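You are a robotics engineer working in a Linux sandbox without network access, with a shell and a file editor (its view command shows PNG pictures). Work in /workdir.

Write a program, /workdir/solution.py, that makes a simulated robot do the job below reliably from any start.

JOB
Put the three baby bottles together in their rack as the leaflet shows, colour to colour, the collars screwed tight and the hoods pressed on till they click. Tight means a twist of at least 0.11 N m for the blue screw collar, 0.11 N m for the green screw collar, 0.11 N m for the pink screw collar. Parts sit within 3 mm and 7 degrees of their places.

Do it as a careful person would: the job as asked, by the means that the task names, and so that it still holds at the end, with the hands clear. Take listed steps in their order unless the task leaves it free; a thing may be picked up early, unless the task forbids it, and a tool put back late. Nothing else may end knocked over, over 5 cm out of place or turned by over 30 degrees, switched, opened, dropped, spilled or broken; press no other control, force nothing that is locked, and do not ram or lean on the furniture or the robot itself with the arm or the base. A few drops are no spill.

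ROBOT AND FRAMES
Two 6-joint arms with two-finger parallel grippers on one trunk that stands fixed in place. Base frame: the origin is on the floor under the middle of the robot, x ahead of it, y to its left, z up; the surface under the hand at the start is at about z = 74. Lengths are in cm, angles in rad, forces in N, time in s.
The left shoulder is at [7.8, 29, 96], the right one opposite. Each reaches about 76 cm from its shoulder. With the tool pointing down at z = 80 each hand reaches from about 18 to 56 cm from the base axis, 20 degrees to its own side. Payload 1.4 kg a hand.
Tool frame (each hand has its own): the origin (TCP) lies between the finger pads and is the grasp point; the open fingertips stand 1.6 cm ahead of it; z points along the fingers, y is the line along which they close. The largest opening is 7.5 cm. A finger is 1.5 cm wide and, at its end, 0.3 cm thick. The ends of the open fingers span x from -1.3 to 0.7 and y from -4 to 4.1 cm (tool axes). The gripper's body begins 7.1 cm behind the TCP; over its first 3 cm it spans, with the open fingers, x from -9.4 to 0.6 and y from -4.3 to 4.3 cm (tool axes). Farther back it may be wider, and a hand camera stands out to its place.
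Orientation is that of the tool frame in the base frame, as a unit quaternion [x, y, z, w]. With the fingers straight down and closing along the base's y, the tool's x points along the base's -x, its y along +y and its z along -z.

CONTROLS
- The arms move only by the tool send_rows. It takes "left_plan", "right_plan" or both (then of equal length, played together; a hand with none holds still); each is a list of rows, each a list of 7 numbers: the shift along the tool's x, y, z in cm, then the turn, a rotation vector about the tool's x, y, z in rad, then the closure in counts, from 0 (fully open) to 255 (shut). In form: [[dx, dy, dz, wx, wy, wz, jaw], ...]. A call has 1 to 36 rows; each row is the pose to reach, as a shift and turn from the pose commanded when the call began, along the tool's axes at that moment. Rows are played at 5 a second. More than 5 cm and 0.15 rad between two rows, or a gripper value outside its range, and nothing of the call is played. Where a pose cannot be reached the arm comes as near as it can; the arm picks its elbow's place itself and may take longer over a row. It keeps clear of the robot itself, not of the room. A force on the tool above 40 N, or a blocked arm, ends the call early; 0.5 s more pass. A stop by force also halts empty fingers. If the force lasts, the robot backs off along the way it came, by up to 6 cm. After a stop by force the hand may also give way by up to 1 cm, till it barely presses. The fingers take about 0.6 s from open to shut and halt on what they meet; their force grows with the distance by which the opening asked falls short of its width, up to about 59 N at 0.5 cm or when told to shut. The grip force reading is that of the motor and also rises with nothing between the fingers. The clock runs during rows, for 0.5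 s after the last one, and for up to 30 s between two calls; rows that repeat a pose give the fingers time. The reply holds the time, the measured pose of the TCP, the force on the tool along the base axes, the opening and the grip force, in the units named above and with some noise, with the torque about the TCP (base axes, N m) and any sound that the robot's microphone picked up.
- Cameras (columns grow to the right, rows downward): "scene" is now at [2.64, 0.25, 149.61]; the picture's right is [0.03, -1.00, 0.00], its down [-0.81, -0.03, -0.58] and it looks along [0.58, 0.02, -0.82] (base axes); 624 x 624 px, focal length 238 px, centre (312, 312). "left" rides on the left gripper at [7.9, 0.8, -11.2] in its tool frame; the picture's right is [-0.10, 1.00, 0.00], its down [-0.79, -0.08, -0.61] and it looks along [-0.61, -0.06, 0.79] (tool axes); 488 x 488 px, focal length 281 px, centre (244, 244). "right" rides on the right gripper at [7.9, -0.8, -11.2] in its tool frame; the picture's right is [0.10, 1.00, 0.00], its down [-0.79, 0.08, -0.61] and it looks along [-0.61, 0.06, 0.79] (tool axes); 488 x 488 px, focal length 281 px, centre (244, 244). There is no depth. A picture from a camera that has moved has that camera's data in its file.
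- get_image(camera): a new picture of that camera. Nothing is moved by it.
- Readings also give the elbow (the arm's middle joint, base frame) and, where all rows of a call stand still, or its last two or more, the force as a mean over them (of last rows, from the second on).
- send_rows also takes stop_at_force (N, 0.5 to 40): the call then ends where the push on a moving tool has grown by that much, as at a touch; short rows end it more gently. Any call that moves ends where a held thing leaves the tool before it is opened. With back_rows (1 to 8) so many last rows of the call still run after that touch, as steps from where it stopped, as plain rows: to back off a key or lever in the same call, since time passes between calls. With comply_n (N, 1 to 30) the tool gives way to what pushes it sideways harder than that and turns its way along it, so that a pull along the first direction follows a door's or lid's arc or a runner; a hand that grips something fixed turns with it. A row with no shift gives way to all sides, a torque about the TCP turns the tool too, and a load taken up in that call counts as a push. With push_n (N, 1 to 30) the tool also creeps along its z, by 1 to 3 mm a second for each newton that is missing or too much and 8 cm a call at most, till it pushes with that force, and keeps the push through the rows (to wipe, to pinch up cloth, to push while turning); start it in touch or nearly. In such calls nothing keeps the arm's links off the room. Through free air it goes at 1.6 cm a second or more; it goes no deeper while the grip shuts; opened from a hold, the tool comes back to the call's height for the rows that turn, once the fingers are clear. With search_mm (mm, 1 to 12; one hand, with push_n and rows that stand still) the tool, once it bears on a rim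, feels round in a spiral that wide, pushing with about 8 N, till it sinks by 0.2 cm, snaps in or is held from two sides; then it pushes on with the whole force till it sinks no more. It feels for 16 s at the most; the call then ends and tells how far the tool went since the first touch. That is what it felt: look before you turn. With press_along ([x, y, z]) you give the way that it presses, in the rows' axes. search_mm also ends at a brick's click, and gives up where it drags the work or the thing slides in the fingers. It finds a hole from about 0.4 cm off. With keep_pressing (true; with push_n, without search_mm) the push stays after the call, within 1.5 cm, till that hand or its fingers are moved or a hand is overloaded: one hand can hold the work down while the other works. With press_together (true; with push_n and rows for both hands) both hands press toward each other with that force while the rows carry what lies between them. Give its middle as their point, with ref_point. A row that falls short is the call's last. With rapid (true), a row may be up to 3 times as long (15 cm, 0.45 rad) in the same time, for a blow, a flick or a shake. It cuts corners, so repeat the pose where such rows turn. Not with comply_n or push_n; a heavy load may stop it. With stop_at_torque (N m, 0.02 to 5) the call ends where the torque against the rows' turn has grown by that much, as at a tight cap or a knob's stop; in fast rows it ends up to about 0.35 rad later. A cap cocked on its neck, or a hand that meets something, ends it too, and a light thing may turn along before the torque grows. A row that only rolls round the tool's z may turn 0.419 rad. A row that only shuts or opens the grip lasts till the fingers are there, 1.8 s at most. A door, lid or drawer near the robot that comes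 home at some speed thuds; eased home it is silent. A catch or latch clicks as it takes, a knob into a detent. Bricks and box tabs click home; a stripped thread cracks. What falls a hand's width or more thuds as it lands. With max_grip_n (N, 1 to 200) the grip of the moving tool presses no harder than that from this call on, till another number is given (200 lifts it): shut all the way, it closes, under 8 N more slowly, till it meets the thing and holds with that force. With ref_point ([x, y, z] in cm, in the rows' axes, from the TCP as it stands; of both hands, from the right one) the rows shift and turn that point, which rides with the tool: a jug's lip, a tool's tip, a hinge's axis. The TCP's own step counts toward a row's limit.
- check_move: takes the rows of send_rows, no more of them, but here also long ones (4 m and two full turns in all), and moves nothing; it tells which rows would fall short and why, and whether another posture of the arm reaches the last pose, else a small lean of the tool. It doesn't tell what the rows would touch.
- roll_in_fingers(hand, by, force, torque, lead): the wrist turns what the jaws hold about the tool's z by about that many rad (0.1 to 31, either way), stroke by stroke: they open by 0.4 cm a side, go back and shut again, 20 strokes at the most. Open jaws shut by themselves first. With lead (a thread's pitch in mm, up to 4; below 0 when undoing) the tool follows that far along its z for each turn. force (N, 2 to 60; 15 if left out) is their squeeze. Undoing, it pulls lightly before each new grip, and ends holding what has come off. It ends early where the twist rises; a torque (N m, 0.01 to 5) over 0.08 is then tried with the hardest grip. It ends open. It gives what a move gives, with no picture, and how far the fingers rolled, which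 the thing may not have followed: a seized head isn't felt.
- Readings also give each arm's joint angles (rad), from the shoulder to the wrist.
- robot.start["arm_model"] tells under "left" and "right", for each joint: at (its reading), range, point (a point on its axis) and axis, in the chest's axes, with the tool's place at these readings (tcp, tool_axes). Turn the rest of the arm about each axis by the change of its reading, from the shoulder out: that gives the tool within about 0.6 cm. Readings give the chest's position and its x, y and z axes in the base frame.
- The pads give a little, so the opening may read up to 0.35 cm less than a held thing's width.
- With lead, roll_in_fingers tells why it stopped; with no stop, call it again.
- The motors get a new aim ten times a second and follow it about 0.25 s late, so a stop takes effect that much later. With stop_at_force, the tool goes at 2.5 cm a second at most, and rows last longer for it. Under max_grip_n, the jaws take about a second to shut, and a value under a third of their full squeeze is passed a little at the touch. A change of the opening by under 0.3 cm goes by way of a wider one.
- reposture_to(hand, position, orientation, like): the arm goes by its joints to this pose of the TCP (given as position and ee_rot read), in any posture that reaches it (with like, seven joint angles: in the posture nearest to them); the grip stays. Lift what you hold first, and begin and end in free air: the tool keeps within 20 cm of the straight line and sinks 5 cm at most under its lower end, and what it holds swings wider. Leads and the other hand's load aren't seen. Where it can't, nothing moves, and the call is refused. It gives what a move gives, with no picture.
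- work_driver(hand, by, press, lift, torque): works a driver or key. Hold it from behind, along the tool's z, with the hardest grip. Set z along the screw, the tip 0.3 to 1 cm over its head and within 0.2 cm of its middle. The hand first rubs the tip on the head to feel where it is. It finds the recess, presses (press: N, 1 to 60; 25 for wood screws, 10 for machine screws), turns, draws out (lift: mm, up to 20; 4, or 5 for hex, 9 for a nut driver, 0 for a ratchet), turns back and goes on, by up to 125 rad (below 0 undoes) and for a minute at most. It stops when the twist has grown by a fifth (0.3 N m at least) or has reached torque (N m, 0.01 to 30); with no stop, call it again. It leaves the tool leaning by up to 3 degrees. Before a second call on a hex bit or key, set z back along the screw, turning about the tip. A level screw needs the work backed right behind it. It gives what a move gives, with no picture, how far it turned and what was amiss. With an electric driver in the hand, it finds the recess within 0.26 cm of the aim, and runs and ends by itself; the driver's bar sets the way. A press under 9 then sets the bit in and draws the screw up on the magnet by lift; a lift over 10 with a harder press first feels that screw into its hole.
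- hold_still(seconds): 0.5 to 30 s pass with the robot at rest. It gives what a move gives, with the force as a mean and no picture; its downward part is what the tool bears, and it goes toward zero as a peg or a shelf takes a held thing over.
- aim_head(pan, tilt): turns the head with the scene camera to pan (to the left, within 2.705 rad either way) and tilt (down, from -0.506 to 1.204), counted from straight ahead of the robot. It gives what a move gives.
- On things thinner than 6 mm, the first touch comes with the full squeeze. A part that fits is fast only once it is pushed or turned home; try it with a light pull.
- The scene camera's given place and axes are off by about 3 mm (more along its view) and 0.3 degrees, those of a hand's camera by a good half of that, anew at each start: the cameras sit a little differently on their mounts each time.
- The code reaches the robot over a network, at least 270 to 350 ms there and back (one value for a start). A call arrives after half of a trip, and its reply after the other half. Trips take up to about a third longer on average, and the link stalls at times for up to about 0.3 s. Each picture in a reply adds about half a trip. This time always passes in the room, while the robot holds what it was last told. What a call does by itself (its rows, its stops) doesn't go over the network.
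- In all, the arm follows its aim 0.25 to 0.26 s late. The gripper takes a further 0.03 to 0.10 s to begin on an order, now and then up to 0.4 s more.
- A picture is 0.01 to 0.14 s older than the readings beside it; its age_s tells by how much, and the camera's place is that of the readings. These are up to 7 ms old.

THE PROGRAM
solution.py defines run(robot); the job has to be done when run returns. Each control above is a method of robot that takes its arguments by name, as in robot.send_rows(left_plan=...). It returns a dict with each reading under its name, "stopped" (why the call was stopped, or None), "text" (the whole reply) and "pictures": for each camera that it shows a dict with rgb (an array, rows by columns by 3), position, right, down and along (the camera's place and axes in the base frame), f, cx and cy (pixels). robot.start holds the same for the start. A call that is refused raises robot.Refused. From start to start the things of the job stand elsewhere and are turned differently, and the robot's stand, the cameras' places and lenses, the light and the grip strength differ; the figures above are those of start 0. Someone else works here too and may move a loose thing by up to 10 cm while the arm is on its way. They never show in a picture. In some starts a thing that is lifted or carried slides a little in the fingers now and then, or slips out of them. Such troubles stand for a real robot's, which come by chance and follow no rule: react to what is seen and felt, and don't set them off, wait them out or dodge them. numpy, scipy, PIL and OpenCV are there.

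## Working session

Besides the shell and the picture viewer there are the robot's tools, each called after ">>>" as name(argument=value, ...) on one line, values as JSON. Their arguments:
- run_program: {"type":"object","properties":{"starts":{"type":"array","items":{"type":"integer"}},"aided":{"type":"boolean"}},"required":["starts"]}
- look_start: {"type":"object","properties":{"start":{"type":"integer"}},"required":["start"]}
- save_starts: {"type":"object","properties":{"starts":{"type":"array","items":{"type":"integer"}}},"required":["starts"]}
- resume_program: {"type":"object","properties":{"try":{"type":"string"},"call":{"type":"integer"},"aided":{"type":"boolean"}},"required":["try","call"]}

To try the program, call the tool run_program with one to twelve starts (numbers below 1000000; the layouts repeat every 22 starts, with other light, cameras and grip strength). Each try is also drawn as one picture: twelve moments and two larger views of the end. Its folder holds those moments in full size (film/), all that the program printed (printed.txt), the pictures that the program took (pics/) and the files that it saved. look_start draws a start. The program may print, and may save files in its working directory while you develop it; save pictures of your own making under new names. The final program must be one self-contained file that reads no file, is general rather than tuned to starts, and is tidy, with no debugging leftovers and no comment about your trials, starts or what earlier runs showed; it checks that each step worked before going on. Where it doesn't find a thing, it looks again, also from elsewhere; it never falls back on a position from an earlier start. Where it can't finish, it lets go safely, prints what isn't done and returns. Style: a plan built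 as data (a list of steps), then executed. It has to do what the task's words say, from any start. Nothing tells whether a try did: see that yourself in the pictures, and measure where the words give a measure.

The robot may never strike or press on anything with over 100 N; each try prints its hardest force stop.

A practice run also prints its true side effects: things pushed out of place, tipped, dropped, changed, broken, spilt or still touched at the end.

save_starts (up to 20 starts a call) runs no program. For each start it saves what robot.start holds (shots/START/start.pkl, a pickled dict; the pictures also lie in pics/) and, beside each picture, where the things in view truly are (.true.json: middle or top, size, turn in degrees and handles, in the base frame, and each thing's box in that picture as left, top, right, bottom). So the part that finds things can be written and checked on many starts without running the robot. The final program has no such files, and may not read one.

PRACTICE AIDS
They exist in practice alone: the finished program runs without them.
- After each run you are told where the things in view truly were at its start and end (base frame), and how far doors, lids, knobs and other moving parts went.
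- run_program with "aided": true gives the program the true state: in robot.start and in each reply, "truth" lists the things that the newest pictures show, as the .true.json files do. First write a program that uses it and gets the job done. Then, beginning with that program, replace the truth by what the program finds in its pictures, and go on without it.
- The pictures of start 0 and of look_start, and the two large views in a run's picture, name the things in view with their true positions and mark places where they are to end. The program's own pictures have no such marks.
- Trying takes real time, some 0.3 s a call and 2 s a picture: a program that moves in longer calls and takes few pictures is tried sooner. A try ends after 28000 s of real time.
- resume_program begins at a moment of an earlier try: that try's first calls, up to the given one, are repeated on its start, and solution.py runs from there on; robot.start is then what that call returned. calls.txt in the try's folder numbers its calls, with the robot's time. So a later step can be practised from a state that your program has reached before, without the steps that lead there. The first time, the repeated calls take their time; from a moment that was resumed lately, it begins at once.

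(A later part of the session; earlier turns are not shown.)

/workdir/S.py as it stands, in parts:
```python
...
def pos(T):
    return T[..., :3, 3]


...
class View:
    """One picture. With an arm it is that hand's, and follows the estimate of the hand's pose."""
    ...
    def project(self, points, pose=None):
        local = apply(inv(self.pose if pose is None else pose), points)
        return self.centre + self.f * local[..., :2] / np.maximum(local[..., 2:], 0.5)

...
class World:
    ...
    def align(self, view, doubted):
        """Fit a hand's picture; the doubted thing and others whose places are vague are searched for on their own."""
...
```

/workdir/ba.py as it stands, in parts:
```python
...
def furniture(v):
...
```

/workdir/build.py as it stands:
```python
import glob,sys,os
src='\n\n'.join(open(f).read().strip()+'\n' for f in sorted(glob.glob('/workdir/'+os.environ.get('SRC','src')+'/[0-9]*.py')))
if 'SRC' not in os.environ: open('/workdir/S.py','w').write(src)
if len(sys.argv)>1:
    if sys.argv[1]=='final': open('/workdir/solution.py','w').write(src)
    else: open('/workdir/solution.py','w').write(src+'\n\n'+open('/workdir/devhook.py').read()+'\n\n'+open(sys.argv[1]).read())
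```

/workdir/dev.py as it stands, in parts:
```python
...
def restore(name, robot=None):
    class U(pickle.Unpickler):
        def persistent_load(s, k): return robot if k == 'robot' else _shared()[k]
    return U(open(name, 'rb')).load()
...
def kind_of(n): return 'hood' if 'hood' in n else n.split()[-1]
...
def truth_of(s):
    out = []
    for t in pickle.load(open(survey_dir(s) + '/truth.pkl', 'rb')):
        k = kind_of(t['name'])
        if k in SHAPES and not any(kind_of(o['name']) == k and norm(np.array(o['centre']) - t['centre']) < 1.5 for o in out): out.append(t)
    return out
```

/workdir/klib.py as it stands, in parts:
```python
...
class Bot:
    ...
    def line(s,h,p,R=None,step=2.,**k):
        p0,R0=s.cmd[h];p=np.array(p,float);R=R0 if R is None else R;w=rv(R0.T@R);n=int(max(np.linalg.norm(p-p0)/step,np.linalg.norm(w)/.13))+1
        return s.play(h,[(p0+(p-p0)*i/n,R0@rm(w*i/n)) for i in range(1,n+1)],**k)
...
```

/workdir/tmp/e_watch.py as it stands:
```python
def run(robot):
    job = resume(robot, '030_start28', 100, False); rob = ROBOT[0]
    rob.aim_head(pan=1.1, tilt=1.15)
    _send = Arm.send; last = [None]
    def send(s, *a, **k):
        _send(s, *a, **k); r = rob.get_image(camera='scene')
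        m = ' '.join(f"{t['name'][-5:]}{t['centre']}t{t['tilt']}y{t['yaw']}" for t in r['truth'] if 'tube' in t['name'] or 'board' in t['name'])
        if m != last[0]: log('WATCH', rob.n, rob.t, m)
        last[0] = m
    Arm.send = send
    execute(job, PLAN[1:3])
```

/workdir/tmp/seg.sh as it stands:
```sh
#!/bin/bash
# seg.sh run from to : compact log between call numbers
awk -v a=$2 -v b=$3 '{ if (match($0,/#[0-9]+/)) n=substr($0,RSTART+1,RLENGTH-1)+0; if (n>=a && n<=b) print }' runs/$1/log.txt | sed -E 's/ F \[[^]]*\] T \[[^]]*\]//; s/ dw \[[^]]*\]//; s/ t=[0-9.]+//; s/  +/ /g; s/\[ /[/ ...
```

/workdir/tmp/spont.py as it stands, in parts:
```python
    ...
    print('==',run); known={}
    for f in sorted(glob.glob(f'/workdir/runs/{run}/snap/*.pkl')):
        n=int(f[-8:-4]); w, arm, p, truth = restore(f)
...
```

```bash
cd /workdir && cat > tmp/t.py <<'E'
from dev import *
ims=[]
for run,n in (('030_start28',10),('030_start28',6),('030_start23',10),('030_start36',10)):
    f=sorted(glob.glob(f'/workdir/runs/{run}/snap/*.pkl'))
    w0,arm0,p,truth=restore(f'/workdir/runs/{run}/snap/{n:04d}.pkl')
    w,arm,_,_=restore(f[4])
    rgb=cv2.imdecode(p['rgb'],1)
    a=w.arms[0] if arm0 else None
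    if a: a.q=arm0.q; a.width=arm0.width
    v=View(dict(p,rgb=rgb),a.mount if a else w.head,a)
    if a:
        w.things=w.furniture; fit=w.align(v,None)
    rk=pos(w.rack.local); k=10
    X,Y=np.meshgrid(np.arange(25,-30,-1/k),np.arange(70,15,-1/k),indexing='ij')
    P=np.stack([X+rk[0],Y+rk[1],0*X+74],-1)
    im=cv2.remap(rgb[...,::-1].copy(),v.project(P.reshape(-1,3)).reshape(X.shape+(2,)).astype('f4'),None,cv2.INTER_CUBIC)
    for y in (55,60,65): cv2.line(im,((70-y)*k,0),((70-y)*k,550),(0,255,255)); cv2.putText(im,str(y),((70-y)*k,12),0,.4,(0,0,255))
    for x in (-20,-25): cv2.line(im,(0,(25-x)*k),(550,(25-x)*k),(0,255,255)); cv2.putText(im,str(x),(0,(25-x)*k),0,.4,(0,0,255))
    ims.append(im); print(rk,[pos(t.local)-rk for t in w.furniture])
cv2.imwrite('m.png',np.vstack([np.hstack(ims[:2]),np.hstack(ims[2:])]))
for s in range(22):
    w=restore(f'/workdir/data/world{s}.pkl'); w=getattr(w,'world',w); rk=pos(w.rack.local); T=truth_of(s)
    print(s,rk[:2].round(1),(pos(w.furniture[1].local)-rk)[:2].round(1),[(kind_of(t['name']),(np.array(t['centre'])-rk)[:2].round(1).tolist(),t['tilt']) for t in T if t['centre'][0]-rk[0]<-15 and 20<t['tilt']<170], 'min dx', round(min(t['centre'][0]-rk[0] for t in T),1), 'max dy', round(max(t['centre'][1]-rk[1] for t in T),1))
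E
cd tmp && python3 t.py 2>&1 | head -40
```

```text
[41.22 -2.63 74.  ] [array([0., 0., 0.]), array([-2.73, 30.4 ,  0.  ]), array([ -2.94, -30.67,   0.  ])]
[41.21 -2.63 74.  ] [array([0., 0., 0.]), array([-2.79, 30.45, -0.  ]), array([ -2.92, -30.67,   0.  ])]
[ 51.22 -12.48  74.  ] [array([0., 0., 0.]), array([-2.96, 30.6 , -0.  ]), array([ -2.72, -30.66,   0.  ])]
[46.25 -7.04 74.  ] [array([0., 0., 0.]), array([-2.8 , 30.58, -0.  ]), array([ -2.82, -30.55,   0.  ])]
Traceback (most recent call last):
  File "/workdir/tmp/t.py", line 22, in <module>
    w=restore(f'/workdir/data/world{s}.pkl'); w=getattr(w,'world',w); rk=pos(w.rack.local); T=truth_of(s)
                                                                             ^^^^^^
AttributeError: 'tuple' object has no attribute 'rack'
```

View /workdir/tmp/m.png

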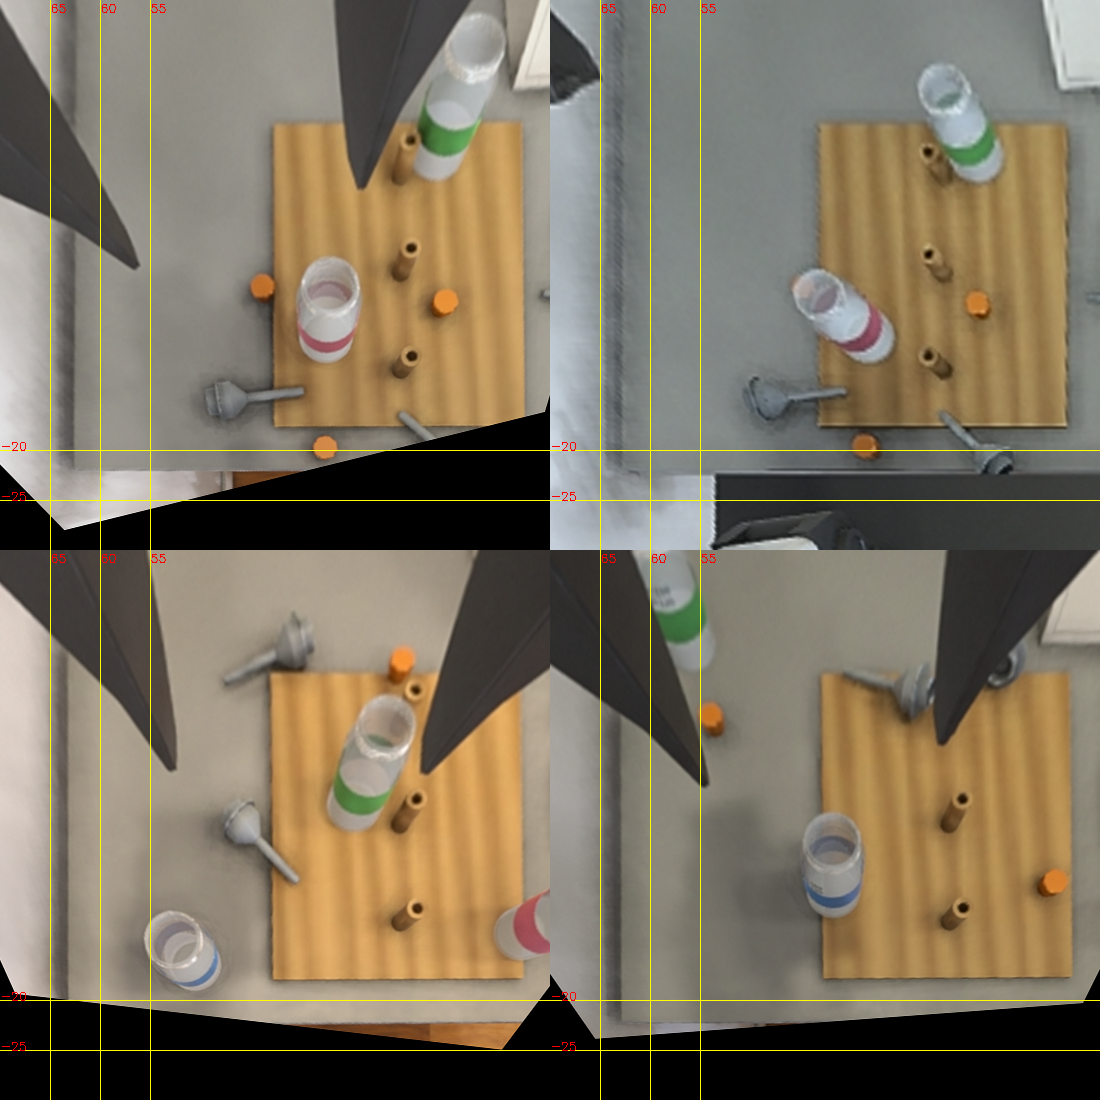

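```bash
cd /workdir && cat > tmp/t.py <<'E'
from dev import *
for s in range(22):
    w=restore(f'/workdir/data/world{s}.pkl')[0]; w=getattr(w,'world',w); rk=pos(w.rack.local); T=truth_of(s)
    print(s,rk[:2].round(1),[(kind_of(t['name']),(np.array(t['centre'])-rk)[:2].round(1).tolist(),t['tilt']) for t in T if t['centre'][0]-rk[0]<-13 and 20<t['tilt']<170], 'min dx', round(min(t['centre'][0]-rk[0] for t in T),1), 'max dy', round(max(t['centre'][1]-rk[1] for t in T),1), 'min', round(min(t['centre'][1]-rk[1] for t in T),1))
E
cd tmp && python3 t.py 2>&1 | head -40; cd ..; cat tmp/pl.py tmp/plall.sh; bash tmp/seg.sh 030_start33 232 300 170 | grep -v "second guess"
```

```text
0 [51.  -2.3] [('tube', [-15.0, 38.9], 79), ('tube', [-17.6, 44.8], 78)] min dx -17.6 max dy 49.2 min -49.1
1 [ 51. -12.] [('tube', [-13.0, 7.5], 78)] min dx -18.1 max dy 50.1 min -40.0
2 [51.5 -2.2] [('tube', [-15.9, 39.5], 81)] min dx -18.6 max dy 51.1 min -42.7
3 [46.1 -6.5] [] min dx -19.1 max dy 49.9 min -40.9
4 [46.7  2.6] [('tube', [-16.6, 23.0], 84)] min dx -18.0 max dy 52.3 min -50.0
5 [51.7 -7. ] [('tube', [-13.3, 16.7], 84)] min dx -20.5 max dy 56.3 min -47.1
6 [41.  -2.6] [('tube', [-19.4, 27.6], 84), ('tube', [-14.9, 44.7], 84)] min dx -19.8 max dy 44.7 min -45.4
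7 [51.4 -1.6] [('tube', [-17.4, 24.3], 72), ('tube', [-14.1, 5.1], 78)] min dx -19.9 max dy 46.2 min -55.0
8 [51.  8.] [('tube', [-20.6, 27.9], 78)] min dx -20.6 max dy 43.2 min -57.8
9 [ 51.7 -16.9] [('tube', [-14.8, 1.4], 78)] min dx -19.2 max dy 48.6 min -48.3
10 [41.2 -2.1] [('tube', [-15.0, 23.4], 79), ('tube', [-13.2, 12.5], 78)] min dx -15.8 max dy 48.8 min -48.1
11 [ 46.  -12.2] [('tube', [-13.6, 1.1], 78)] min dx -17.1 max dy 47.3 min -51.3
12 [ 51.4 -17.1] [] min dx -18.6 max dy 56.8 min -55.2
13 [50.4 -1.6] [] min dx -19.2 max dy 50.3 min -45.5
14 [45.6 -7.6] [] min dx -16.8 max dy 56.1 min -49.2
15 [51.4 -6.7] [('tube', [-19.0, 31.6], 84), ('tube', [-17.2, 6.2], 78)] min dx -19.0 max dy 48.0 min -46.9
16 [45.8  2.9] [('tube', [-15.7, 41.0], 84)] min dx -21.5 max dy 50.6 min -50.4
17 [46.3 -6.4] [('tube', [-21.2, 2.8], 70), ('bottle', [-13.1, 47.7], 90)] min dx -21.2 max dy 55.5 min -51.8
18 [51.2  3.2] [('tube', [-16.0, 34.0], 78), ('tube', [-14.1, 18.3], 84)] min dx -19.0 max dy 54.2 min -53.3
19 [51.4  2.6] [('tube', [-17.9, 39.6], 84)] min dx -17.9 max dy 56.0 min -41.2
20 [51.6  2.5] [('tube', [-14.5, 46.2], 83), ('tube', [-16.6, 19.8], 84)] min dx -19.5 max dy 48.9 min -43.7
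21 [45.5 -7.2] [] min dx -14.0 max dy 55.9 min -56.6
from replay import *
import time
H={"bottle":0,"tube":2.0,"insert":10.07,"teat":9.97,"collar":8.65,"hood":10.6}
def do(s,verbose=False):
    w,found,T=pickle.load(open(f'data/world{s}.pkl','rb'));t0=time.time()
    for t in found:
        t.shape=t.pieces[0].shape=SHAPES[t.kind]
        tr=[x for x in T if kind_of(x['name'])==t.kind and norm(t.middle()-x['centre'])<1.5]
        if tr and t.kind=='insert' and abs(np.degrees(angle_between(t.local[:3,2],UP))-tr[0]['tilt'])>90:t.local=true_pose(tr[0])
        w.add(t,np.full(6,.1))
    stacks={c:[] for c in COLOURS};out=[]
    seat=lambda k,c:shift(pos(w.rack.local@shift(0,(1-COLOURS.index(c))*RING_PITCH,0.8+H[k])))
    for k in H:
        for c in COLOURS:
            cand=[t for t in found if t.kind==k and not t.seated and t.colour in(None,c)]
            if not cand:out.append(f'NONE {k}');continue
            if len(cand)>1:
                free=[x for x in COLOURS if not any(t.kind==k for t in stacks[x])]
                M=np.array([[min(Planner(w,t,seat(k,x),stacks[x]).cheapest()[0],15) for t in cand] for x in free])
                i,j=linear_sum_assignment(M);t=cand[j[list(i).index(free.index(c))]] if free.index(c) in i else cand[0]
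            else:t=cand[0]
            t1=time.time();P=Planner(w,t,seat(k,c),stacks[c]);cost,legs=P.cheapest();d=cost
            if cost>7:P.add_relays();cost,legs=P.cheapest()
            desc=' '.join(f"{l.arm.name[0]}{np.degrees(np.arctan2(-l.grip[2,0],-l.grip[2,2])):.0f}"+(f'd{l.doubt:g}' if l.doubt else '')+(f'f{l.fall:.1f}' if l.final and l.fall else '') for l in legs)
            if verbose or len(legs)!=1 or cost>8:out.append(f'{t}{t.middle()[:2].round().astype(int)}t{np.degrees(angle_between(t.local[:3,2],UP)):.0f}>{c[0]} {d:.0f}/{cost:.1f} [{desc}] {time.time()-t1:.0f}s')
            t.local=seat(k,c);t.seated=True;stacks[c].append(t)
    print(s,f'{time.time()-t0:.0f}s',*out,sep='\n   ',flush=True)
for s in sys.argv[1:]:do(int(s),len(sys.argv)==2)
python3 build.py; (python3 tmp/pl.py $(seq 0 2 21) > tmp/a.txt 2>&1 & python3 tmp/pl.py $(seq 1 2 21) > tmp/b.txt 2>&1; wait); cat tmp/a.txt tmp/b.txt | paste -sd' ' | sed 's/ \([0-9]\+\)    \([0-9]\+s\)/\n\1 \2/g; s/    / | /g'
 #232 l 5r at [28.14 35.28 81.11] miss [0.04 -0.01 0.21] dq [0 -14 3 2 0 -2] w 1.64
 #233 LOOK q=0.99 n=142 l dp [-0.03 -0.04 -0.13] insert:[0.24 0.01 0.14]/0d s0.59n63 ERR [-0.71 0.18 -0.18] t1/179
SET_IN insert [28.09 35.28 78.72] t1 left lean 18 w1.74 d0 final True fall 0.00 rest [45.91 -2.77 84.85] t0
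 #234 l 13r at [45.56 -3.08 91.57] miss [-0.35 -0.3 0.01] dq [-8 -13 25 -15 2 -1] w 1.64
 #235 LOOK q=0.90 n=1129 l dp [-0.09 -0.01 -0.01] insert:[-0.01 -0. 0.02]/1d s0.67n63 ERR [-0.62 0.61 -0.34] t0/179
 #236 l 4r at [45.98 -2.68 89.5] miss [0.09 0.13 -0.17] dq [3 3 0 0 1 3] w 1.64
 #237 LOOK q=0.86 n=1107 l dp [0.08 0.08 -0.] insert:[-0.01 -0.01 0.01]/0d s0.79n61 ERR [-0.62 0.63 -0.38] t0/179
 #238 l 2r at [46.02 -2.78 89.63] miss [0. 0.07 -0.04] dq [0 -2 5 -2 -3 -1] w 1.64
 #239 l 2r at [46.02 -2.86 89.67] miss [0.03 -0.03 0.04] dq [0 0 -2 0 1 1] w 1.64
 DIP [0.68 1.26 1.83] offset [0.12 -0.11 1.68]
 #240 l 2r at [45.91 -2.79 88.64] miss [-0.04 0.01 -0.35] dq [0 6 2 -2 0 -3] w 1.64
 #241 l 2r at [45.91 -2.79 88.62] miss [0.03 -0.03 0.25] dq [0 -5 0 0 0 0] w 1.64
 dipped [-0.04 -0. 0.63]
 #242 LOOK q=0.88 n=1105 l dp [-0. 0. -0.02] insert:[-0.01 0. 0.01]/0d s0.84n55 ERR [-0.62 0.63 -0.38] t1/179
 sits False insert [-0.02 0. 0.6] t0.9 0.45
 #243 l 2r at [46.12 -2.96 89.28] miss [0.1 -0.07 -0.42] dq [0 19 -19 7 0 0] w 1.64
 #244 l 2r at [46.13 -2.94 89.84] miss [0.06 -0.04 0.18] dq [0 -1 -4 1 0 3] w 1.64
 #245 l 2r at [46.09 -2.95 89.81] miss [0.02 -0.04 0.06] dq [0 -1 -1 -1 0 -6] w 1.64
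 DIP [0.81 1.39 1.96] offset [0.21 -0.21 1.81]
 #246 l 2r at [46.03 -2.91 89.31] miss [0.02 -0.03 0.31] dq [0 -9 6 -4 1 -1] w 1.64
 #247 l 2r at [45.97 -2.85 88.58] miss [0.06 -0.03 0.32] dq [0 -9 5 -5 0 2] w 1.64
 #248 l 2r at [46. -2.9 88.57] miss [0.15 -0.16 1.01] dq [0 -18 -4 1 0 -2] w 1.64
 dipped [0.07 -0.12 0.57]
 #249 LOOK q=0.88 n=1106 l dp [0. 0.03 0.01] insert:[-0.01 0. 0.01]/0d s0.84n61 ERR [-0.62 0.53 -0.4] t1/179
 sits False insert [0.09 -0.09 0.58] t1.0 0.45
 #250 l 2r at [46.23 -3.05 89.72] miss [0.12 -0.07 0.02] dq [0 7 -13 4 0 2] w 1.64
 #251 l 2r at [45.74 -2.62 89.68] miss [-0.15 0.12 0.02] dq [0 -2 2 7 0 -1] w 1.64
 #252 l 2r at [45.81 -2.67 89.7] miss [-0.1 0.09 0.01] dq [0 -7 12 -4 0 1] w 1.64
 #253 l 2r at [46.52 -3.26 90.13] miss [0.62 -0.51 0.44] dq [0 17 -45 3 0 0] w 1.64
 #254 l 2r at [45.97 -2.81 90.28] miss [0.08 -0.07 0.59] dq [0 -3 -17 12 0 0] w 1.64
 #255 l 2r at [46.13 -2.96 89.76] miss [0.21 -0.2 0.05] dq [0 7 -13 -2 1 0] w 1.64
 DIP [0.75 1.33 1.9] offset [0.24 -0.2 1.75]
 #256 l 2r at [46.02 -2.86 88.77] miss [-0.04 0.04 -0.24] dq [0 3 4 -2 0 0] w 1.64
 #257 l 2r at [46.15 -2.97 88.63] miss [0.18 -0.16 0.29] dq [0 -1 -9 -1 0 0] w 1.64
 #258 l 2r at [46.17 -2.99 88.64] miss [0.09 -0.07 0.62] dq [0 -12 -1 0 0 0] w 1.64
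 dipped [0.24 -0.2 0.64]
 #259 LOOK q=0.90 n=1120 l dp [-0.02 0.02 -0.03] insert:[-0.01 -0. 0.]/0d s0.82n61 ERR [-0.58 0.55 -0.38] t1/178
 sits False insert [0.23 -0.18 0.6] t0.8 0.45
 #260 l 2r at [46.36 -3.12 90.42] miss [0.1 -0.05 0.72] dq [0 -11 -6 4 -1 0] w 1.64
 #261 l 2r at [45.93 -2.78 89.6] miss [0.04 -0.05 -0.01] dq [0 3 -6 2 1 0] w 1.64
 #262 l 2r at [45.74 -2.61 89.38] miss [-0.15 0.14 -0.31] dq [0 3 6 2 0 0] w 1.64
 #263 l 2r at [46.54 -3.27 90.94] miss [0.64 -0.53 1.3] dq [0 -5 -37 -1 0 0] w 1.64
 #264 l 2r at [45.77 -2.66 89.52] miss [-0.12 0.07 -0.27] dq [0 6 -1 6 1 0] w 1.64
 #265 l 2r at [46.6 -3.32 91.37] miss [0.7 -0.57 1.63] dq [0 -5 -49 6 -1 0] w 1.64
 #266 LOOK q=0.88 n=1142 l dp [-0.05 0.07 -0.1] insert:[-0.01 -0. 0.01]/0d s0.68n60 ERR [-0.47 0.58 -0.32] t3/179
 #267 l 2r at [46.06 -2.92 89.91] miss [0.18 -0.2 0.18] dq [0 9 -23 7 1 -6] w 1.64
 #268 l 2r at [45.73 -2.62 89.78] miss [-0.18 0.13 0.08] dq [0 -5 5 6 0 -4] w 1.64
 #269 l 2r at [46.03 -2.83 90.09] miss [0.12 -0.08 0.38] dq [0 -11 8 -10 -1 2] w 1.64
 #270 l 2r at [45.45 -2.41 88.62] miss [-0.46 0.33 -1.09] dq [0 7 26 -2 1 -4] w 1.64
 #271 l 2r at [46.24 -3.03 90.53] miss [0.35 -0.29 0.82] dq [0 -3 -24 3 -1 -4] w 1.64
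 #272 LOOK q=0.88 n=1150 l dp [0.06 -0.06 0.06] insert:[-0.01 -0. 0.01]/0d s0.64n59 ERR [-0.55 0.58 -0.4] t3/179
 DIP [1.58 2.15 2.73] offset [0.47 -0.38 2.58]
 #273 l 2r at [46.37 -3.17 88.65] miss [0.21 -0.2 -0.37] dq [0 21 -25 4 1 1] w 1.64
 #274 l 2r at [46.74 -3.46 89.89] miss [0.31 -0.25 0.76] dq [0 6 -40 16 -1 -1] w 1.64
 dipped [0.89 -0.74 1.87]
 #275 LOOK q=0.87 n=1152 l dp [-0.01 0.03 0.02] insert:[-0. -0. 0.01]/0d s0.73n60 ERR [-0.55 0.54 -0.39] t2/179
 sits False insert [0.86 -0.68 1.88] t2.3 0.45
 #276 l 2r at [46.72 -3.45 89.96] miss [0.01 -0.03 0.24] dq [0 -4 -1 1 1 0] w 1.64
 #277 l 2r at [45.65 -2.61 90.37] miss [-0.25 0.13 0.66] dq [-1 -23 17 2 -1 -4] w 1.64
 #278 l 2r at [46.19 -3.03 89.19] miss [0.28 -0.27 -0.54] dq [0 20 -16 -8 0 -4] w 1.64
 #279 l 2r at [45.88 -2.74 89.92] miss [-0.03 0.02 0.22] dq [0 -4 -2 4 1 1] w 1.64
 #280 l 2r at [46.2 -2.99 89.79] miss [0.29 -0.23 0.06] dq [0 7 -15 -4 -1 1] w 1.64
 #281 l 2r at [46.04 -2.85 89.66] miss [0.13 -0.1 -0.05] dq [0 12 -20 8 0 0] w 1.64
 #282 LOOK q=0.89 n=1105 l dp [0.04 0. 0.03] insert:[-0.01 0. 0.01]/0d s0.89n61 ERR [-0.52 0.56 -0.41] t1/179
 #283 l 2r at [45.84 -2.7 90.] miss [-0.06 0.05 0.29] dq [0 -7 1 4 0 -1] w 1.64
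 #284 l 2r at [45.77 -2.71 89.63] miss [-0.13 0.05 -0.1] dq [-1 -7 17 -8 0 -1] w 1.64
 #285 l 2r at [45.87 -2.78 89.68] miss [-0.03 -0.02 -0.12] dq [0 4 -3 2 1 -4] w 1.64
 DIP [0.65 1.22 1.8] offset [-0.04 -0. 1.65]
 #286 l 2r at [45.66 -2.57 88.63] miss [-0.15 0.16 -0.41] dq [0 -4 22 -10 0 4] w 1.64
 #287 l 2r at [45.7 -2.59 88.61] miss [0.14 -0.1 0.73] dq [0 -13 -4 1 -1 0] w 1.64
 dipped [-0.25 0.24 0.58]
 #288 LOOK q=0.87 n=1043 l dp [-0.01 0.03 -0.01] insert:[-0. 0. 0.01]/0d s0.87n52 ERR [-0.55 0.59 -0.42] t1/177
 sits False insert [-0.24 0.27 0.56] t1.1 0.45
 #289 l 2r at [45.7 -2.56 90.12] miss [-0.11 0.1 0.42] dq [0 -13 8 2 0 0] w 1.64
 #290 l 2r at [45.81 -2.68 89.72] miss [-0.12 0.08 -0.01] dq [0 -12 23 -11 0 -2] w 1.64
 #291 l 2r at [46.23 -2.98 89.42] miss [0.3 -0.24 -0.29] dq [0 15 -17 -5 0 1] w 1.64
 #292 l 2r at [45.53 -2.4 90.04] miss [-0.4 0.34 0.36] dq [0 -27 35 -3 0 0] w 1.64
 #293 l 2r at [45.93 -2.76 89.16] miss [0.01 -0.03 -0.55] dq [0 6 10 -12 0 -1] w 1.64
 #294 l 2r at [45.8 -2.63 89.56] miss [-0.11 0.1 -0.13] dq [0 4 -2 7 0 1] w 1.64
 DIP [0.52 1.09 1.67] offset [-0.08 0.15 1.52]
 #295 l 2r at [45.63 -2.5 88.63] miss [-0.12 0.09 -0.41] dq [0 -1 18 -10 0 0] w 1.64
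 #296 l 2r at [45.77 -2.66 88.59] miss [0.21 -0.23 0.6] dq [-1 0 -23 8 0 0] w 1.64
 #297 l 2r at [45.8 -2.69 88.61] miss [0.1 -0.08 0.59] dq [0 -11 -2 0 0 0] w 1.64
 dipped [-0.12 0.12 0.57]
 #298 LOOK q=0.87 n=1052 l dp [0.01 0.04 0.] insert:[-0. -0. 0.01]/0d s0.88n48 ERR [-0.61 0.58 -0.4] t1/178
 sits False insert [-0.1 0.16 0.57] t0.6 0.45
 #299 l 2r at [46.16 -2.89 89.77] miss [0.23 -0.14 0.02] dq [0 14 -27 9 -2 0] w 1.64
 #300 l 2r at [45.59 -2.49 89.74] miss [-0.39 0.3 0.04] dq [0 -18 30 -2 0 -3] w 1.64
```

```bash
cd /workdir; wc -l src/*; cat src/10_geometry.py src/20_shapes.py
```

```text
   168 src/10_geometry.py
   198 src/20_shapes.py
   190 src/30_view.py
   124 src/40_fit.py
   178 src/45_find.py
   227 src/50_arm.py
   219 src/60_world.py
   243 src/70_planner.py
   385 src/80_job.py
    47 src/90_run.py
  1979 total
from collections import Counter, namedtuple
from contextlib import suppress

import cv2
import numpy as np
from scipy.optimize import linear_sum_assignment
from scipy.spatial import cKDTree
from scipy.spatial.transform import Rotation

cv2.setNumThreads(1)

# ---------------------------------------------------------------------------
# Poses are 4 x 4 matrices (cm); every helper takes whole stacks of them.
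# ---------------------------------------------------------------------------

TABLE = 74.0
UP = np.array([0.0, 0.0, 1.0])
rad = np.radians


class Trouble(Exception):
    """A step did not go as it should."""


def norm(v):
    return np.sqrt((np.asarray(v) ** 2).sum(-1))


def unit(v):
    return v / (norm(v)[..., None] + 1e-12)


def rot(axis, angle):
    angle = np.asarray(angle, float)
    i, j = (axis + 1) % 3, (axis + 2) % 3
    T = np.zeros(angle.shape + (4, 4))
    T[..., axis, axis] = T[..., 3, 3] = 1
    T[..., i, i] = T[..., j, j] = np.cos(angle)
    T[..., j, i] = np.sin(angle)
    T[..., i, j] = -T[..., j, i]
    return T


def shift(x, y=None, z=None):
    p = np.asarray(x, float) if y is None else np.stack(np.broadcast_arrays(x, y, z), -1)
    T = np.zeros(p.shape[:-1] + (4, 4)) + np.eye(4)
    T[..., :3, 3] = p
    return T


def pos(T):
    return T[..., :3, 3]


def axes(T):
    return T[..., :3, :3]


def inv(T):
    out = T.copy()
    out[..., :3, :3] = np.swapaxes(axes(T), -1, -2)
    out[..., :3, 3] = -(axes(out) @ pos(T)[..., None])[..., 0]
    return out


def apply(T, points):
    return points @ np.swapaxes(axes(T), -1, -2) + pos(T)[..., None, :]


def turn_matrix(w):
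    return Rotation.from_rotvec(np.reshape(w, (-1, 3))).as_matrix().reshape(np.shape(w) + (3,))


def turn_vector(R):
    return Rotation.from_matrix(R.reshape(-1, 3, 3)).as_rotvec().reshape(R.shape[:-1])


def displaced(T, d):
    """T shifted by d[:3] and turned about its own origin by d[3:], in its parent's axes."""
    out = shift(pos(T) + d[..., :3])
    out[..., :3, :3] = turn_matrix(d[..., 3:]) @ axes(T)
    return out


def difference(A, B):
    """The displacement that takes A to B."""
    return np.concatenate([pos(B) - pos(A), turn_vector(axes(B) @ np.swapaxes(axes(A), -1, -2))], -1)


def along(point, axis):
    """A pose at point whose z lies along axis."""
    return shift(point) @ rot(2, np.arctan2(axis[..., 1], axis[..., 0])) @ rot(1, np.arccos(np.clip(axis[..., 2], -1, 1)))


def angle_between(a, b):
    return np.arccos(np.clip((unit(a) * unit(b)).sum(-1), -1, 1))


def grid(*ranges):
    return np.stack(np.meshgrid(*ranges, indexing="ij"), -1).reshape(-1, len(ranges)).astype(float)


def along_line(corners, step):
    """Points and tangents, about step apart, on a polyline."""
    corners = np.asarray(corners, float)
    points, tangents = [], []
    for a, b in zip(corners[:-1], corners[1:]):
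        n = max(1, int(norm(b - a) / step + 0.5))
        points.append(a + (b - a) * ((np.arange(n) + 0.5) / n)[:, None])
        tangents.append(np.tile(unit(b - a), (n, 1)))
    return np.vstack(points), np.vstack(tangents)


# ---------------------------------------------------------------------------
# Kinematics of one arm: swivel, three pitch joints, wrist yaw and wrist roll.
# ---------------------------------------------------------------------------

UPPER_ARM, FOREARM, FOREARM_BEND, WRIST_LINK = 26.4, np.hypot(6, 24.5), np.arctan2(6, 24.5), 7.4
WRIST_TO_TCP = np.array([4.4, 0.0, 16.63])
JOINT_LOW = np.array([-2.5, -1.53, 0.035, -1.536, -1.536, -2.059])
JOINT_HIGH = np.array([2.5, 2.05, 3.05, 1.536, 1.536, 2.059])


def skeleton(base, q):
    """Shoulder, elbow, end of the forearm and wrist."""
    pitch = np.cumsum(q[..., 1:4], -1) - [0, FOREARM_BEND, 0]
    links = np.array([UPPER_ARM, FOREARM, WRIST_LINK])
    zero = np.zeros(pitch.shape[:-1] + (1,))
    r = 2 + np.concatenate([zero, np.cumsum(links * np.sin(pitch), -1)], -1)
    z = np.concatenate([zero, np.cumsum(links * np.cos(pitch), -1)], -1)
    return base + np.stack([r * np.cos(q[..., :1]), r * np.sin(q[..., :1]), z], -1)


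def forward(base, q):
    turn = rot(2, q[..., 0]) @ rot(1, q[..., 1:4].sum(-1)) @ rot(0, q[..., 4]) @ rot(2, q[..., 5])
    return shift(skeleton(base, q)[..., 3, :]) @ turn @ shift(WRIST_TO_TCP)


def slack(q):
    """How far (rad) the joints stay from a limit or a straight elbow."""
    return np.minimum(np.minimum(q - JOINT_LOW, JOINT_HIGH - q).min(-1), 0.4 * (q[..., 2] - FOREARM_BEND))


def backward(base, T):
    """Joint angles for T and their slack, which is negative out of reach."""
    wrist = pos(T) - axes(T) @ WRIST_TO_TCP - base
    swivel = np.arctan2(wrist[..., 1], wrist[..., 0])
    M = rot(2, -swivel) @ T
    pitch = np.arctan2(M[..., 0, 2], M[..., 2, 2]) % (2 * np.pi)
    r = norm(wrist[..., :2]) - 2 - WRIST_LINK * np.sin(pitch)
    z = wrist[..., 2] - WRIST_LINK * np.cos(pitch)
    c = (r * r + z * z - UPPER_ARM ** 2 - FOREARM ** 2) / (2 * UPPER_ARM * FOREARM)
    bend = np.arccos(np.clip(c, -1, 1))
    shoulder = np.arctan2(r, z) - np.arctan2(FOREARM * np.sin(bend), UPPER_ARM + FOREARM * np.cos(bend))
    elbow = bend + FOREARM_BEND
    q = np.stack([swivel, shoulder, elbow, pitch - shoulder - elbow,
                  -np.arcsin(np.clip(M[..., 1, 2], -1, 1)), np.arctan2(M[..., 1, 0], M[..., 1, 1])], -1)
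    return q, np.where(c < 1, slack(q), 1 - c)


def jacobian(base, q):
    """How the tool shifts and turns with each joint."""
    T, swivel = forward(base, q), rot(2, q[..., 0])
    pitched = swivel @ rot(1, q[..., 1:4].sum(-1))
    spins = np.stack([swivel[..., :3, 2]] + [swivel[..., :3, 1]] * 3 + [pitched[..., :3, 0], T[..., :3, 2]], -2)
    points = skeleton(base, q)[..., [0, 0, 1, 2, 3, 3], :]
    points[..., 0, :] = base
    return np.swapaxes(np.concatenate([np.cross(spins, pos(T)[..., None, :] - points), spins], -1), -1, -2)
# ---------------------------------------------------------------------------
# Shapes: their visible edges, what they hide and how far a point is from them.
# Tangents run so that the shape lies on the same side of every outer edge.
# ---------------------------------------------------------------------------

CREASE, BODY, BAND = range(3)


class Lathe:
    """A body of revolution about z; its section runs out along the bottom, up and in again."""

    CELL, PAD = 0.05, 7.0

    def __init__(self, section, band=None, ball=None):
        self.section = np.array(section + section[:1], float)
        self.band, self.ball = band, ball
        self.radius, self.height = self.section.max(0)
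        self.middle = np.array([0, 0, self.height / 2])
        self.reach = np.hypot(self.radius, self.height / 2)
        self.runs = np.diff(self.section, axis=0)
        self.normals = unit(self.runs[:, ::-1] * [1, -1])
        core = self.section[:-1] - 0.012 * (self.normals + np.roll(self.normals, 1, 0)) * (self.section[:-1, :1] > 0)
        self.core = np.vstack([core, core[:1]])
        size = ((np.array([self.height + 2 * self.PAD, self.radius + self.PAD])) / self.CELL).astype(int)
        solid = cv2.fillPoly(np.zeros(size, "u1"), [np.round((self.section + [0, self.PAD]) / self.CELL).astype("i4")], 1)
        self.field = self.CELL * (cv2.distanceTransform(1 - solid, cv2.DIST_L2, 5) - cv2.distanceTransform(solid, cv2.DIST_L2, 5))
        self.girths = self.CELL * (solid * np.arange(size[1])).max(1)
        self.rims = self.circles(self.section[cv2.convexHull(self.section.astype("f4"), returnPoints=False)[:, 0]], 0.7)
        self.skin = self.circles(np.vstack([along_line(self.section, 1.1)[0], self.section]), 1.1)
        self.skin = self.skin[np.unique(np.round(self.skin / 1.1), axis=0, return_index=True)[1]]

    @staticmethod
    def circles(rings, step):
        turns = [np.linspace(0, 2 * np.pi, max(4, int(2 * np.pi * r / step)), endpoint=False) for r, _ in rings]
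        return np.vstack([np.stack([r * np.cos(a), r * np.sin(a), z + 0 * a], 1) for (r, z), a in zip(rings, turns) if r > 0])

    def distance(self, points):
        r = np.hypot(points[..., 0], points[..., 1]) / self.CELL + 0.5
        z = (points[..., 2] + self.PAD) / self.CELL + 0.5
        rows, columns = self.field.shape
        return self.field[np.clip(z, 0, rows - 1).astype(int), np.clip(r, 0, columns - 1).astype(int)]

    def breadth(self, points):
        """How far the body extends along y, to either side, at points of its xz plane."""
        girth = self.girths[np.clip((points[..., 2] + self.PAD) / self.CELL + 0.5, 0, len(self.girths) - 1).astype(int)]
        return np.sqrt(np.maximum(girth ** 2 - points[..., 0] ** 2, 0))

    def hides(self, points, eye):
        """Whether the body lies between each point and the eye."""
        D, far = unit(eye - points), norm(eye - points)[:, None]
        (r0, z0), (dr, dz) = self.core[:-1].T, np.diff(self.core, axis=0).T
        dz = np.where(abs(dz) < 1e-4, 1e-4, dz)
        e, f = r0 + dr / dz * (points[:, 2:] - z0), dr / dz * D[:, 2:]
        a = (D[:, :2] ** 2).sum(1)[:, None] - f * f + 1e-12
        b = (points[:, :2] * D[:, :2]).sum(1)[:, None] - e * f
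        square = b * b - a * ((points[:, :2] ** 2).sum(1)[:, None] - e * e)
        t = (np.array([-1, 1])[:, None, None] * np.sqrt(np.maximum(square, 0)) - b) / a
        part = (points[:, 2:] + t * D[:, 2:] - z0) / dz
        return ((square > 0) & (part >= 0) & (part <= 1) & (t > 0.06) & (t < far)).any((0, 2))

    def edges(self, eye, step):
        """Points, tangents and sorts of the outline, the creases and the band's borders as the eye sees them."""
        off, bearing = np.hypot(*eye[:2]) + 1e-9, np.arctan2(eye[1], eye[0])
        rows = []

        def circle(r, z, normals, sharp, outward, sort):
            count = max(6, int(2 * np.pi * r / step))
            a = (np.arange(count) + 0.5) * 2 * np.pi / count
            front, back = (n[0] * (off * np.cos(a) - r) + n[1] * (eye[2] - z) > 0 for n in normals)
            block = np.tile([r, z, 0, 0, 0, 1.0, *outward, 0], (count, 1))
            block[:, 2], block[:, 8] = a, np.where(front != back, BODY, sort)
            rows.append(block[(front != back) | (front & sharp)])

        for i, (start, run, n) in enumerate(zip(self.section, self.runs, self.normals)):
            cosine = (start[0] - n[1] * (eye[2] - start[1]) / n[0]) / off if abs(n[0]) > 1e-6 and start[0] + run[0] / 2 > 0 else 2
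            if abs(cosine) < 1:
                points, tangents = along_line([start, start + run], step)
                banded = (self.band[0] < points[:, 1]) & (points[:, 1] < self.band[1]) if self.band else np.zeros(len(points))
                for sign in (1, -1):
                    rows.append(np.c_[points, np.full(len(points), sign * np.arccos(cosine)), tangents,
                                      np.tile([0, *n], (len(points), 1)), BODY + banded])
            if start[0] > 0:
                circle(*start, (self.normals[i - 1], n), self.normals[i - 1] @ n < 0.64, unit(self.normals[i - 1] + n), CREASE)
        for z, way in zip(self.band or (), (-1, 1)):
            circle(self.radius + 0.01, z, [(1, 0), (1, 0)], True, (0, way), BAND)
        r, z, a, dr, dz, round_, nr, nz, sorts = np.vstack(rows).T
        c, s = np.cos(a + bearing), np.sin(a + bearing)
        points, tangents = np.stack([r * c, r * s, z], 1), np.stack([dr * c - round_ * s, dr * s + round_ * c, dz], 1)
        across = unit(np.cross(tangents, points - eye))
        way = np.where((across * np.stack([nr * c, nr * s, nz], 1)).sum(1) < 0, -1, 1)[:, None]
        sorts[(sorts == BODY) & self.hides(points + 0.2 * way * across + 0.3 * unit(eye - points), 2 * points - eye)] = CREASE
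        shown = ~self.hides(points, eye)
        return points[shown], (tangents * way)[shown], sorts[shown].astype(int)


class Slab:
    """A box that stands on z = 0 with its middle over the origin."""

    def __init__(self, *size):
        self.half = np.array(size, float) / 2
        self.height = size[2]
        self.middle, self.reach = self.half * UP, norm(self.half)

    def distance(self, points):
        out = abs(points - self.middle) - self.half
        return norm(np.maximum(out, 0)) + np.minimum(out.max(-1), 0)

    def edges(self, eye, step):
        corners = self.half[:2] * np.array([[1, 1], [1, -1], [-1, -1], [-1, 1], [1, 1]])
        lines = []
        for a, b in zip(corners[:-1], corners[1:]):
            z = 0 if (a + b) @ (eye[:2] - a) > 0 else self.height
            lines.append(along_line([[*a, z], [*b, z]], 2 * step))
        points, tangents = map(np.vstack, zip(*lines))
        return points, tangents, np.full(len(points), BODY)


# A ball is the height and radius of the plainest blob of a part.
SHAPES = {
    "bottle": Lathe([(0, 0), (2.2, 0), (2.56, 0.42), (2.54, 7.55), (2.05, 8.35), (2.05, 9.8), (1.77, 9.8), (1.77, 8.25), (2.28, 7.2), (2.28, 0.3),
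                     (0, 0.3)], band=(3.1, 5.7), ball=(4.4, 2.5)),
    "tube": Lathe([(0, 0), (0.4, 0), (0.4, 5.32), (1.64, 6.75), (1.64, 7.76), (2.02, 7.76), (2.02, 7.96), (1.22, 7.96), (1.22, 8.92),
                   (0.97, 8.92), (0.97, 7.95), (0, 7.95)], ball=(7.3, 1.8)),
    "insert": Lathe([(0, 0), (0.82, 0), (0.97, 0.85), (1.1, 0.85), (1.1, 1.7), (0, 1.7)], ball=(0.9, 1.15)),
    "teat": Lathe([(0, 0), (2.03, 0), (2.03, 0.3), (1.57, 0.3), (1.57, 2.23), (1.1, 2.88), (0.57, 3.5), (0.57, 4.3), (0.45, 4.62), (0, 4.7)],
                  ball=(1.2, 2.0)),
    "collar": Lathe([(2.19, 0), (2.51, 0), (2.55, 1.88), (2.12, 1.88), (2.12, 2.55), (1.6, 2.55), (1.6, 1.68), (2.19, 1.68)], ball=(1.2, 2.55)),
    "hood": Lathe([(0, 0), (2.49, 0), (2.45, 1.35), (2.43, 3.0), (2.19, 4.17), (1.59, 4.78), (0, 4.8)], ball=(2.2, 2.8)),
}
RING = Lathe([(2.65, 0.8), (3.08, 0.8), (3.08, 2.8), (2.82, 2.8), (2.65, 2.5)])
POST = Lathe([(0, 0.8), (1.0, 0.8), (1.0, 4.8), (0.55, 4.8), (0.55, 2.0), (0, 2.0)])
PLATE, BOARD, LEAFLET = Slab(9.5, 28, 0.8), Slab(30, 24.5, 0.8), Slab(30, 42, 0.5)

# Tints on the red-green and yellow-blue axes, counted from the grey of the table; (0, 0) stands for none.
TINTS = {"blue": (-0.58, -0.66), "green": (-0.68, 0.26), "pink": (0.76, 0.04), "insert": (0.63, 1.05), "teat": (0.22, 0.44),
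         "tube": (-0.06, -0.1), "bottle": (-0.05, -0.1), "board": (0.33, 0.59), None: (0, 0)}
COLOURS = ("blue", "green", "pink")


class Piece:
    """A shape at an offset, with a tint for each sort of its edges."""

    def __init__(self, shape, offset=(0, 0, 0), body=None, band=None, depth=1.0):
        self.shape, self.offset = shape, shift(offset)
        self.tints = depth * np.array([TINTS[None], TINTS[body], TINTS[band]])


class Thing:
    """A rigid thing; its pose is in the tool's frame while it is held."""

    def __init__(self, kind, pose, colour=None, pieces=None):
        self.kind, self.colour, self.local = kind, colour, pose
        self.pieces = pieces or [Piece(SHAPES[kind], body=kind if kind in TINTS else colour, band=colour, depth=0.45 if kind == "hood" else 1)]
        self.shape = self.pieces[0].shape
        self.holder = None
        self.seated = self.clicked = False

    def __str__(self):
        return f"{self.colour} {self.kind}" if self.colour else self.kind

    def pose(self):
        return self.holder.tool() @ self.local if self.holder else self.local

    def point(self, height):
        return pos(self.pose() @ shift(0, 0, height))

    def middle(self):
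        return self.point(self.shape.height / 2)

    def nudge(self, d):
        self.local = displaced(self.local, d)

    def scatter(self, spread):
        """The covariance of the pose under shifts and turns of this spread, about the TCP if held, else about the middle."""
        link = np.eye(6)
        link[:3, 3:] = np.cross(np.eye(3), pos(self.local) - (0 if self.holder else self.middle())).T
        return link @ np.diag(np.square(spread)) @ link.T

    def distance(self, points):
        return np.min([piece.shape.distance(apply(inv(self.pose() @ piece.offset), points)) for piece in self.pieces], 0)


# The gripper in its tool frame: the outline of a finger (y counts from its pad) and spheres (x, y, z, radius).
FINGER_OUTLINE = np.array([[0.53, 1.36, -2.3], [0.62, 0.57, -0.4], [0.51, 0.39, 1.6], [0.77, 0, 1.6], [-0.67, -0.05, 1.48], [-3.39, 0.32, -0.86]])
FINGER_HULL = np.vstack([FINGER_OUTLINE, [[0.7, 3.3, -5.6], [0.7, 0, -5.6], [-5.3, 0, -3.5], [-9.5, 0, -5.4], [-9.5, 3.0, -5.6]]])
FINGER_POINTS = np.vstack([[[0.7, 0, 1.6], [0.7, 0.38, 1.6], [0, 0.2, 1.6], [-0.8, 0, 1.6], [-0.8, 0.38, 1.6]]] + [along_line(line, step)[0] for line, step in (
    ([[0.7, 0, 1.6], [0.7, 0, -5.5]], 1.0), ([[0.7, 0.38, 1.6], [0.7, 0.6, -0.4], [0.7, 1.4, -2.3], [0.7, 3.0, -5.5]], 0.9),
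    ([[-0.8, 0, 1.6], [-5.5, 0, -3.5], [-9.5, 0, -5.4]], 1.2), ([[-0.8, 0.38, 1.6], [-3.0, 0.7, -0.8], [-5.5, 1.7, -3.5], [-9.0, 2.8, -5.4]], 1.2),
    ([[-0.4, 0.5, 0.6], [-2.0, 1.6, -2.5], [-4.0, 3.0, -5.5]], 1.4))])
HAND_SPHERES = np.vstack([
    np.c_[grid(np.linspace(-9, 0, 5), np.linspace(-3.6, 3.6, 5), [-6.4]), np.full(25, 1.1)],
    np.c_[grid([-8, -4.4, -0.8], [-2.8, 2.8], [-7.8]), np.full(6, 2.0)],
    [[-4.4, 0, z, 3.6] for z in (-10.5, -13.5, -16.5, -19)],
    [[x, 0, -12.2, 1.4] for x in (0, 2, 4, 6)]])


def finger_points(points, width):
    return np.vstack([(points + [0, width / 2, 0]) * [1, side, 1] for side in (1, -1)])
```

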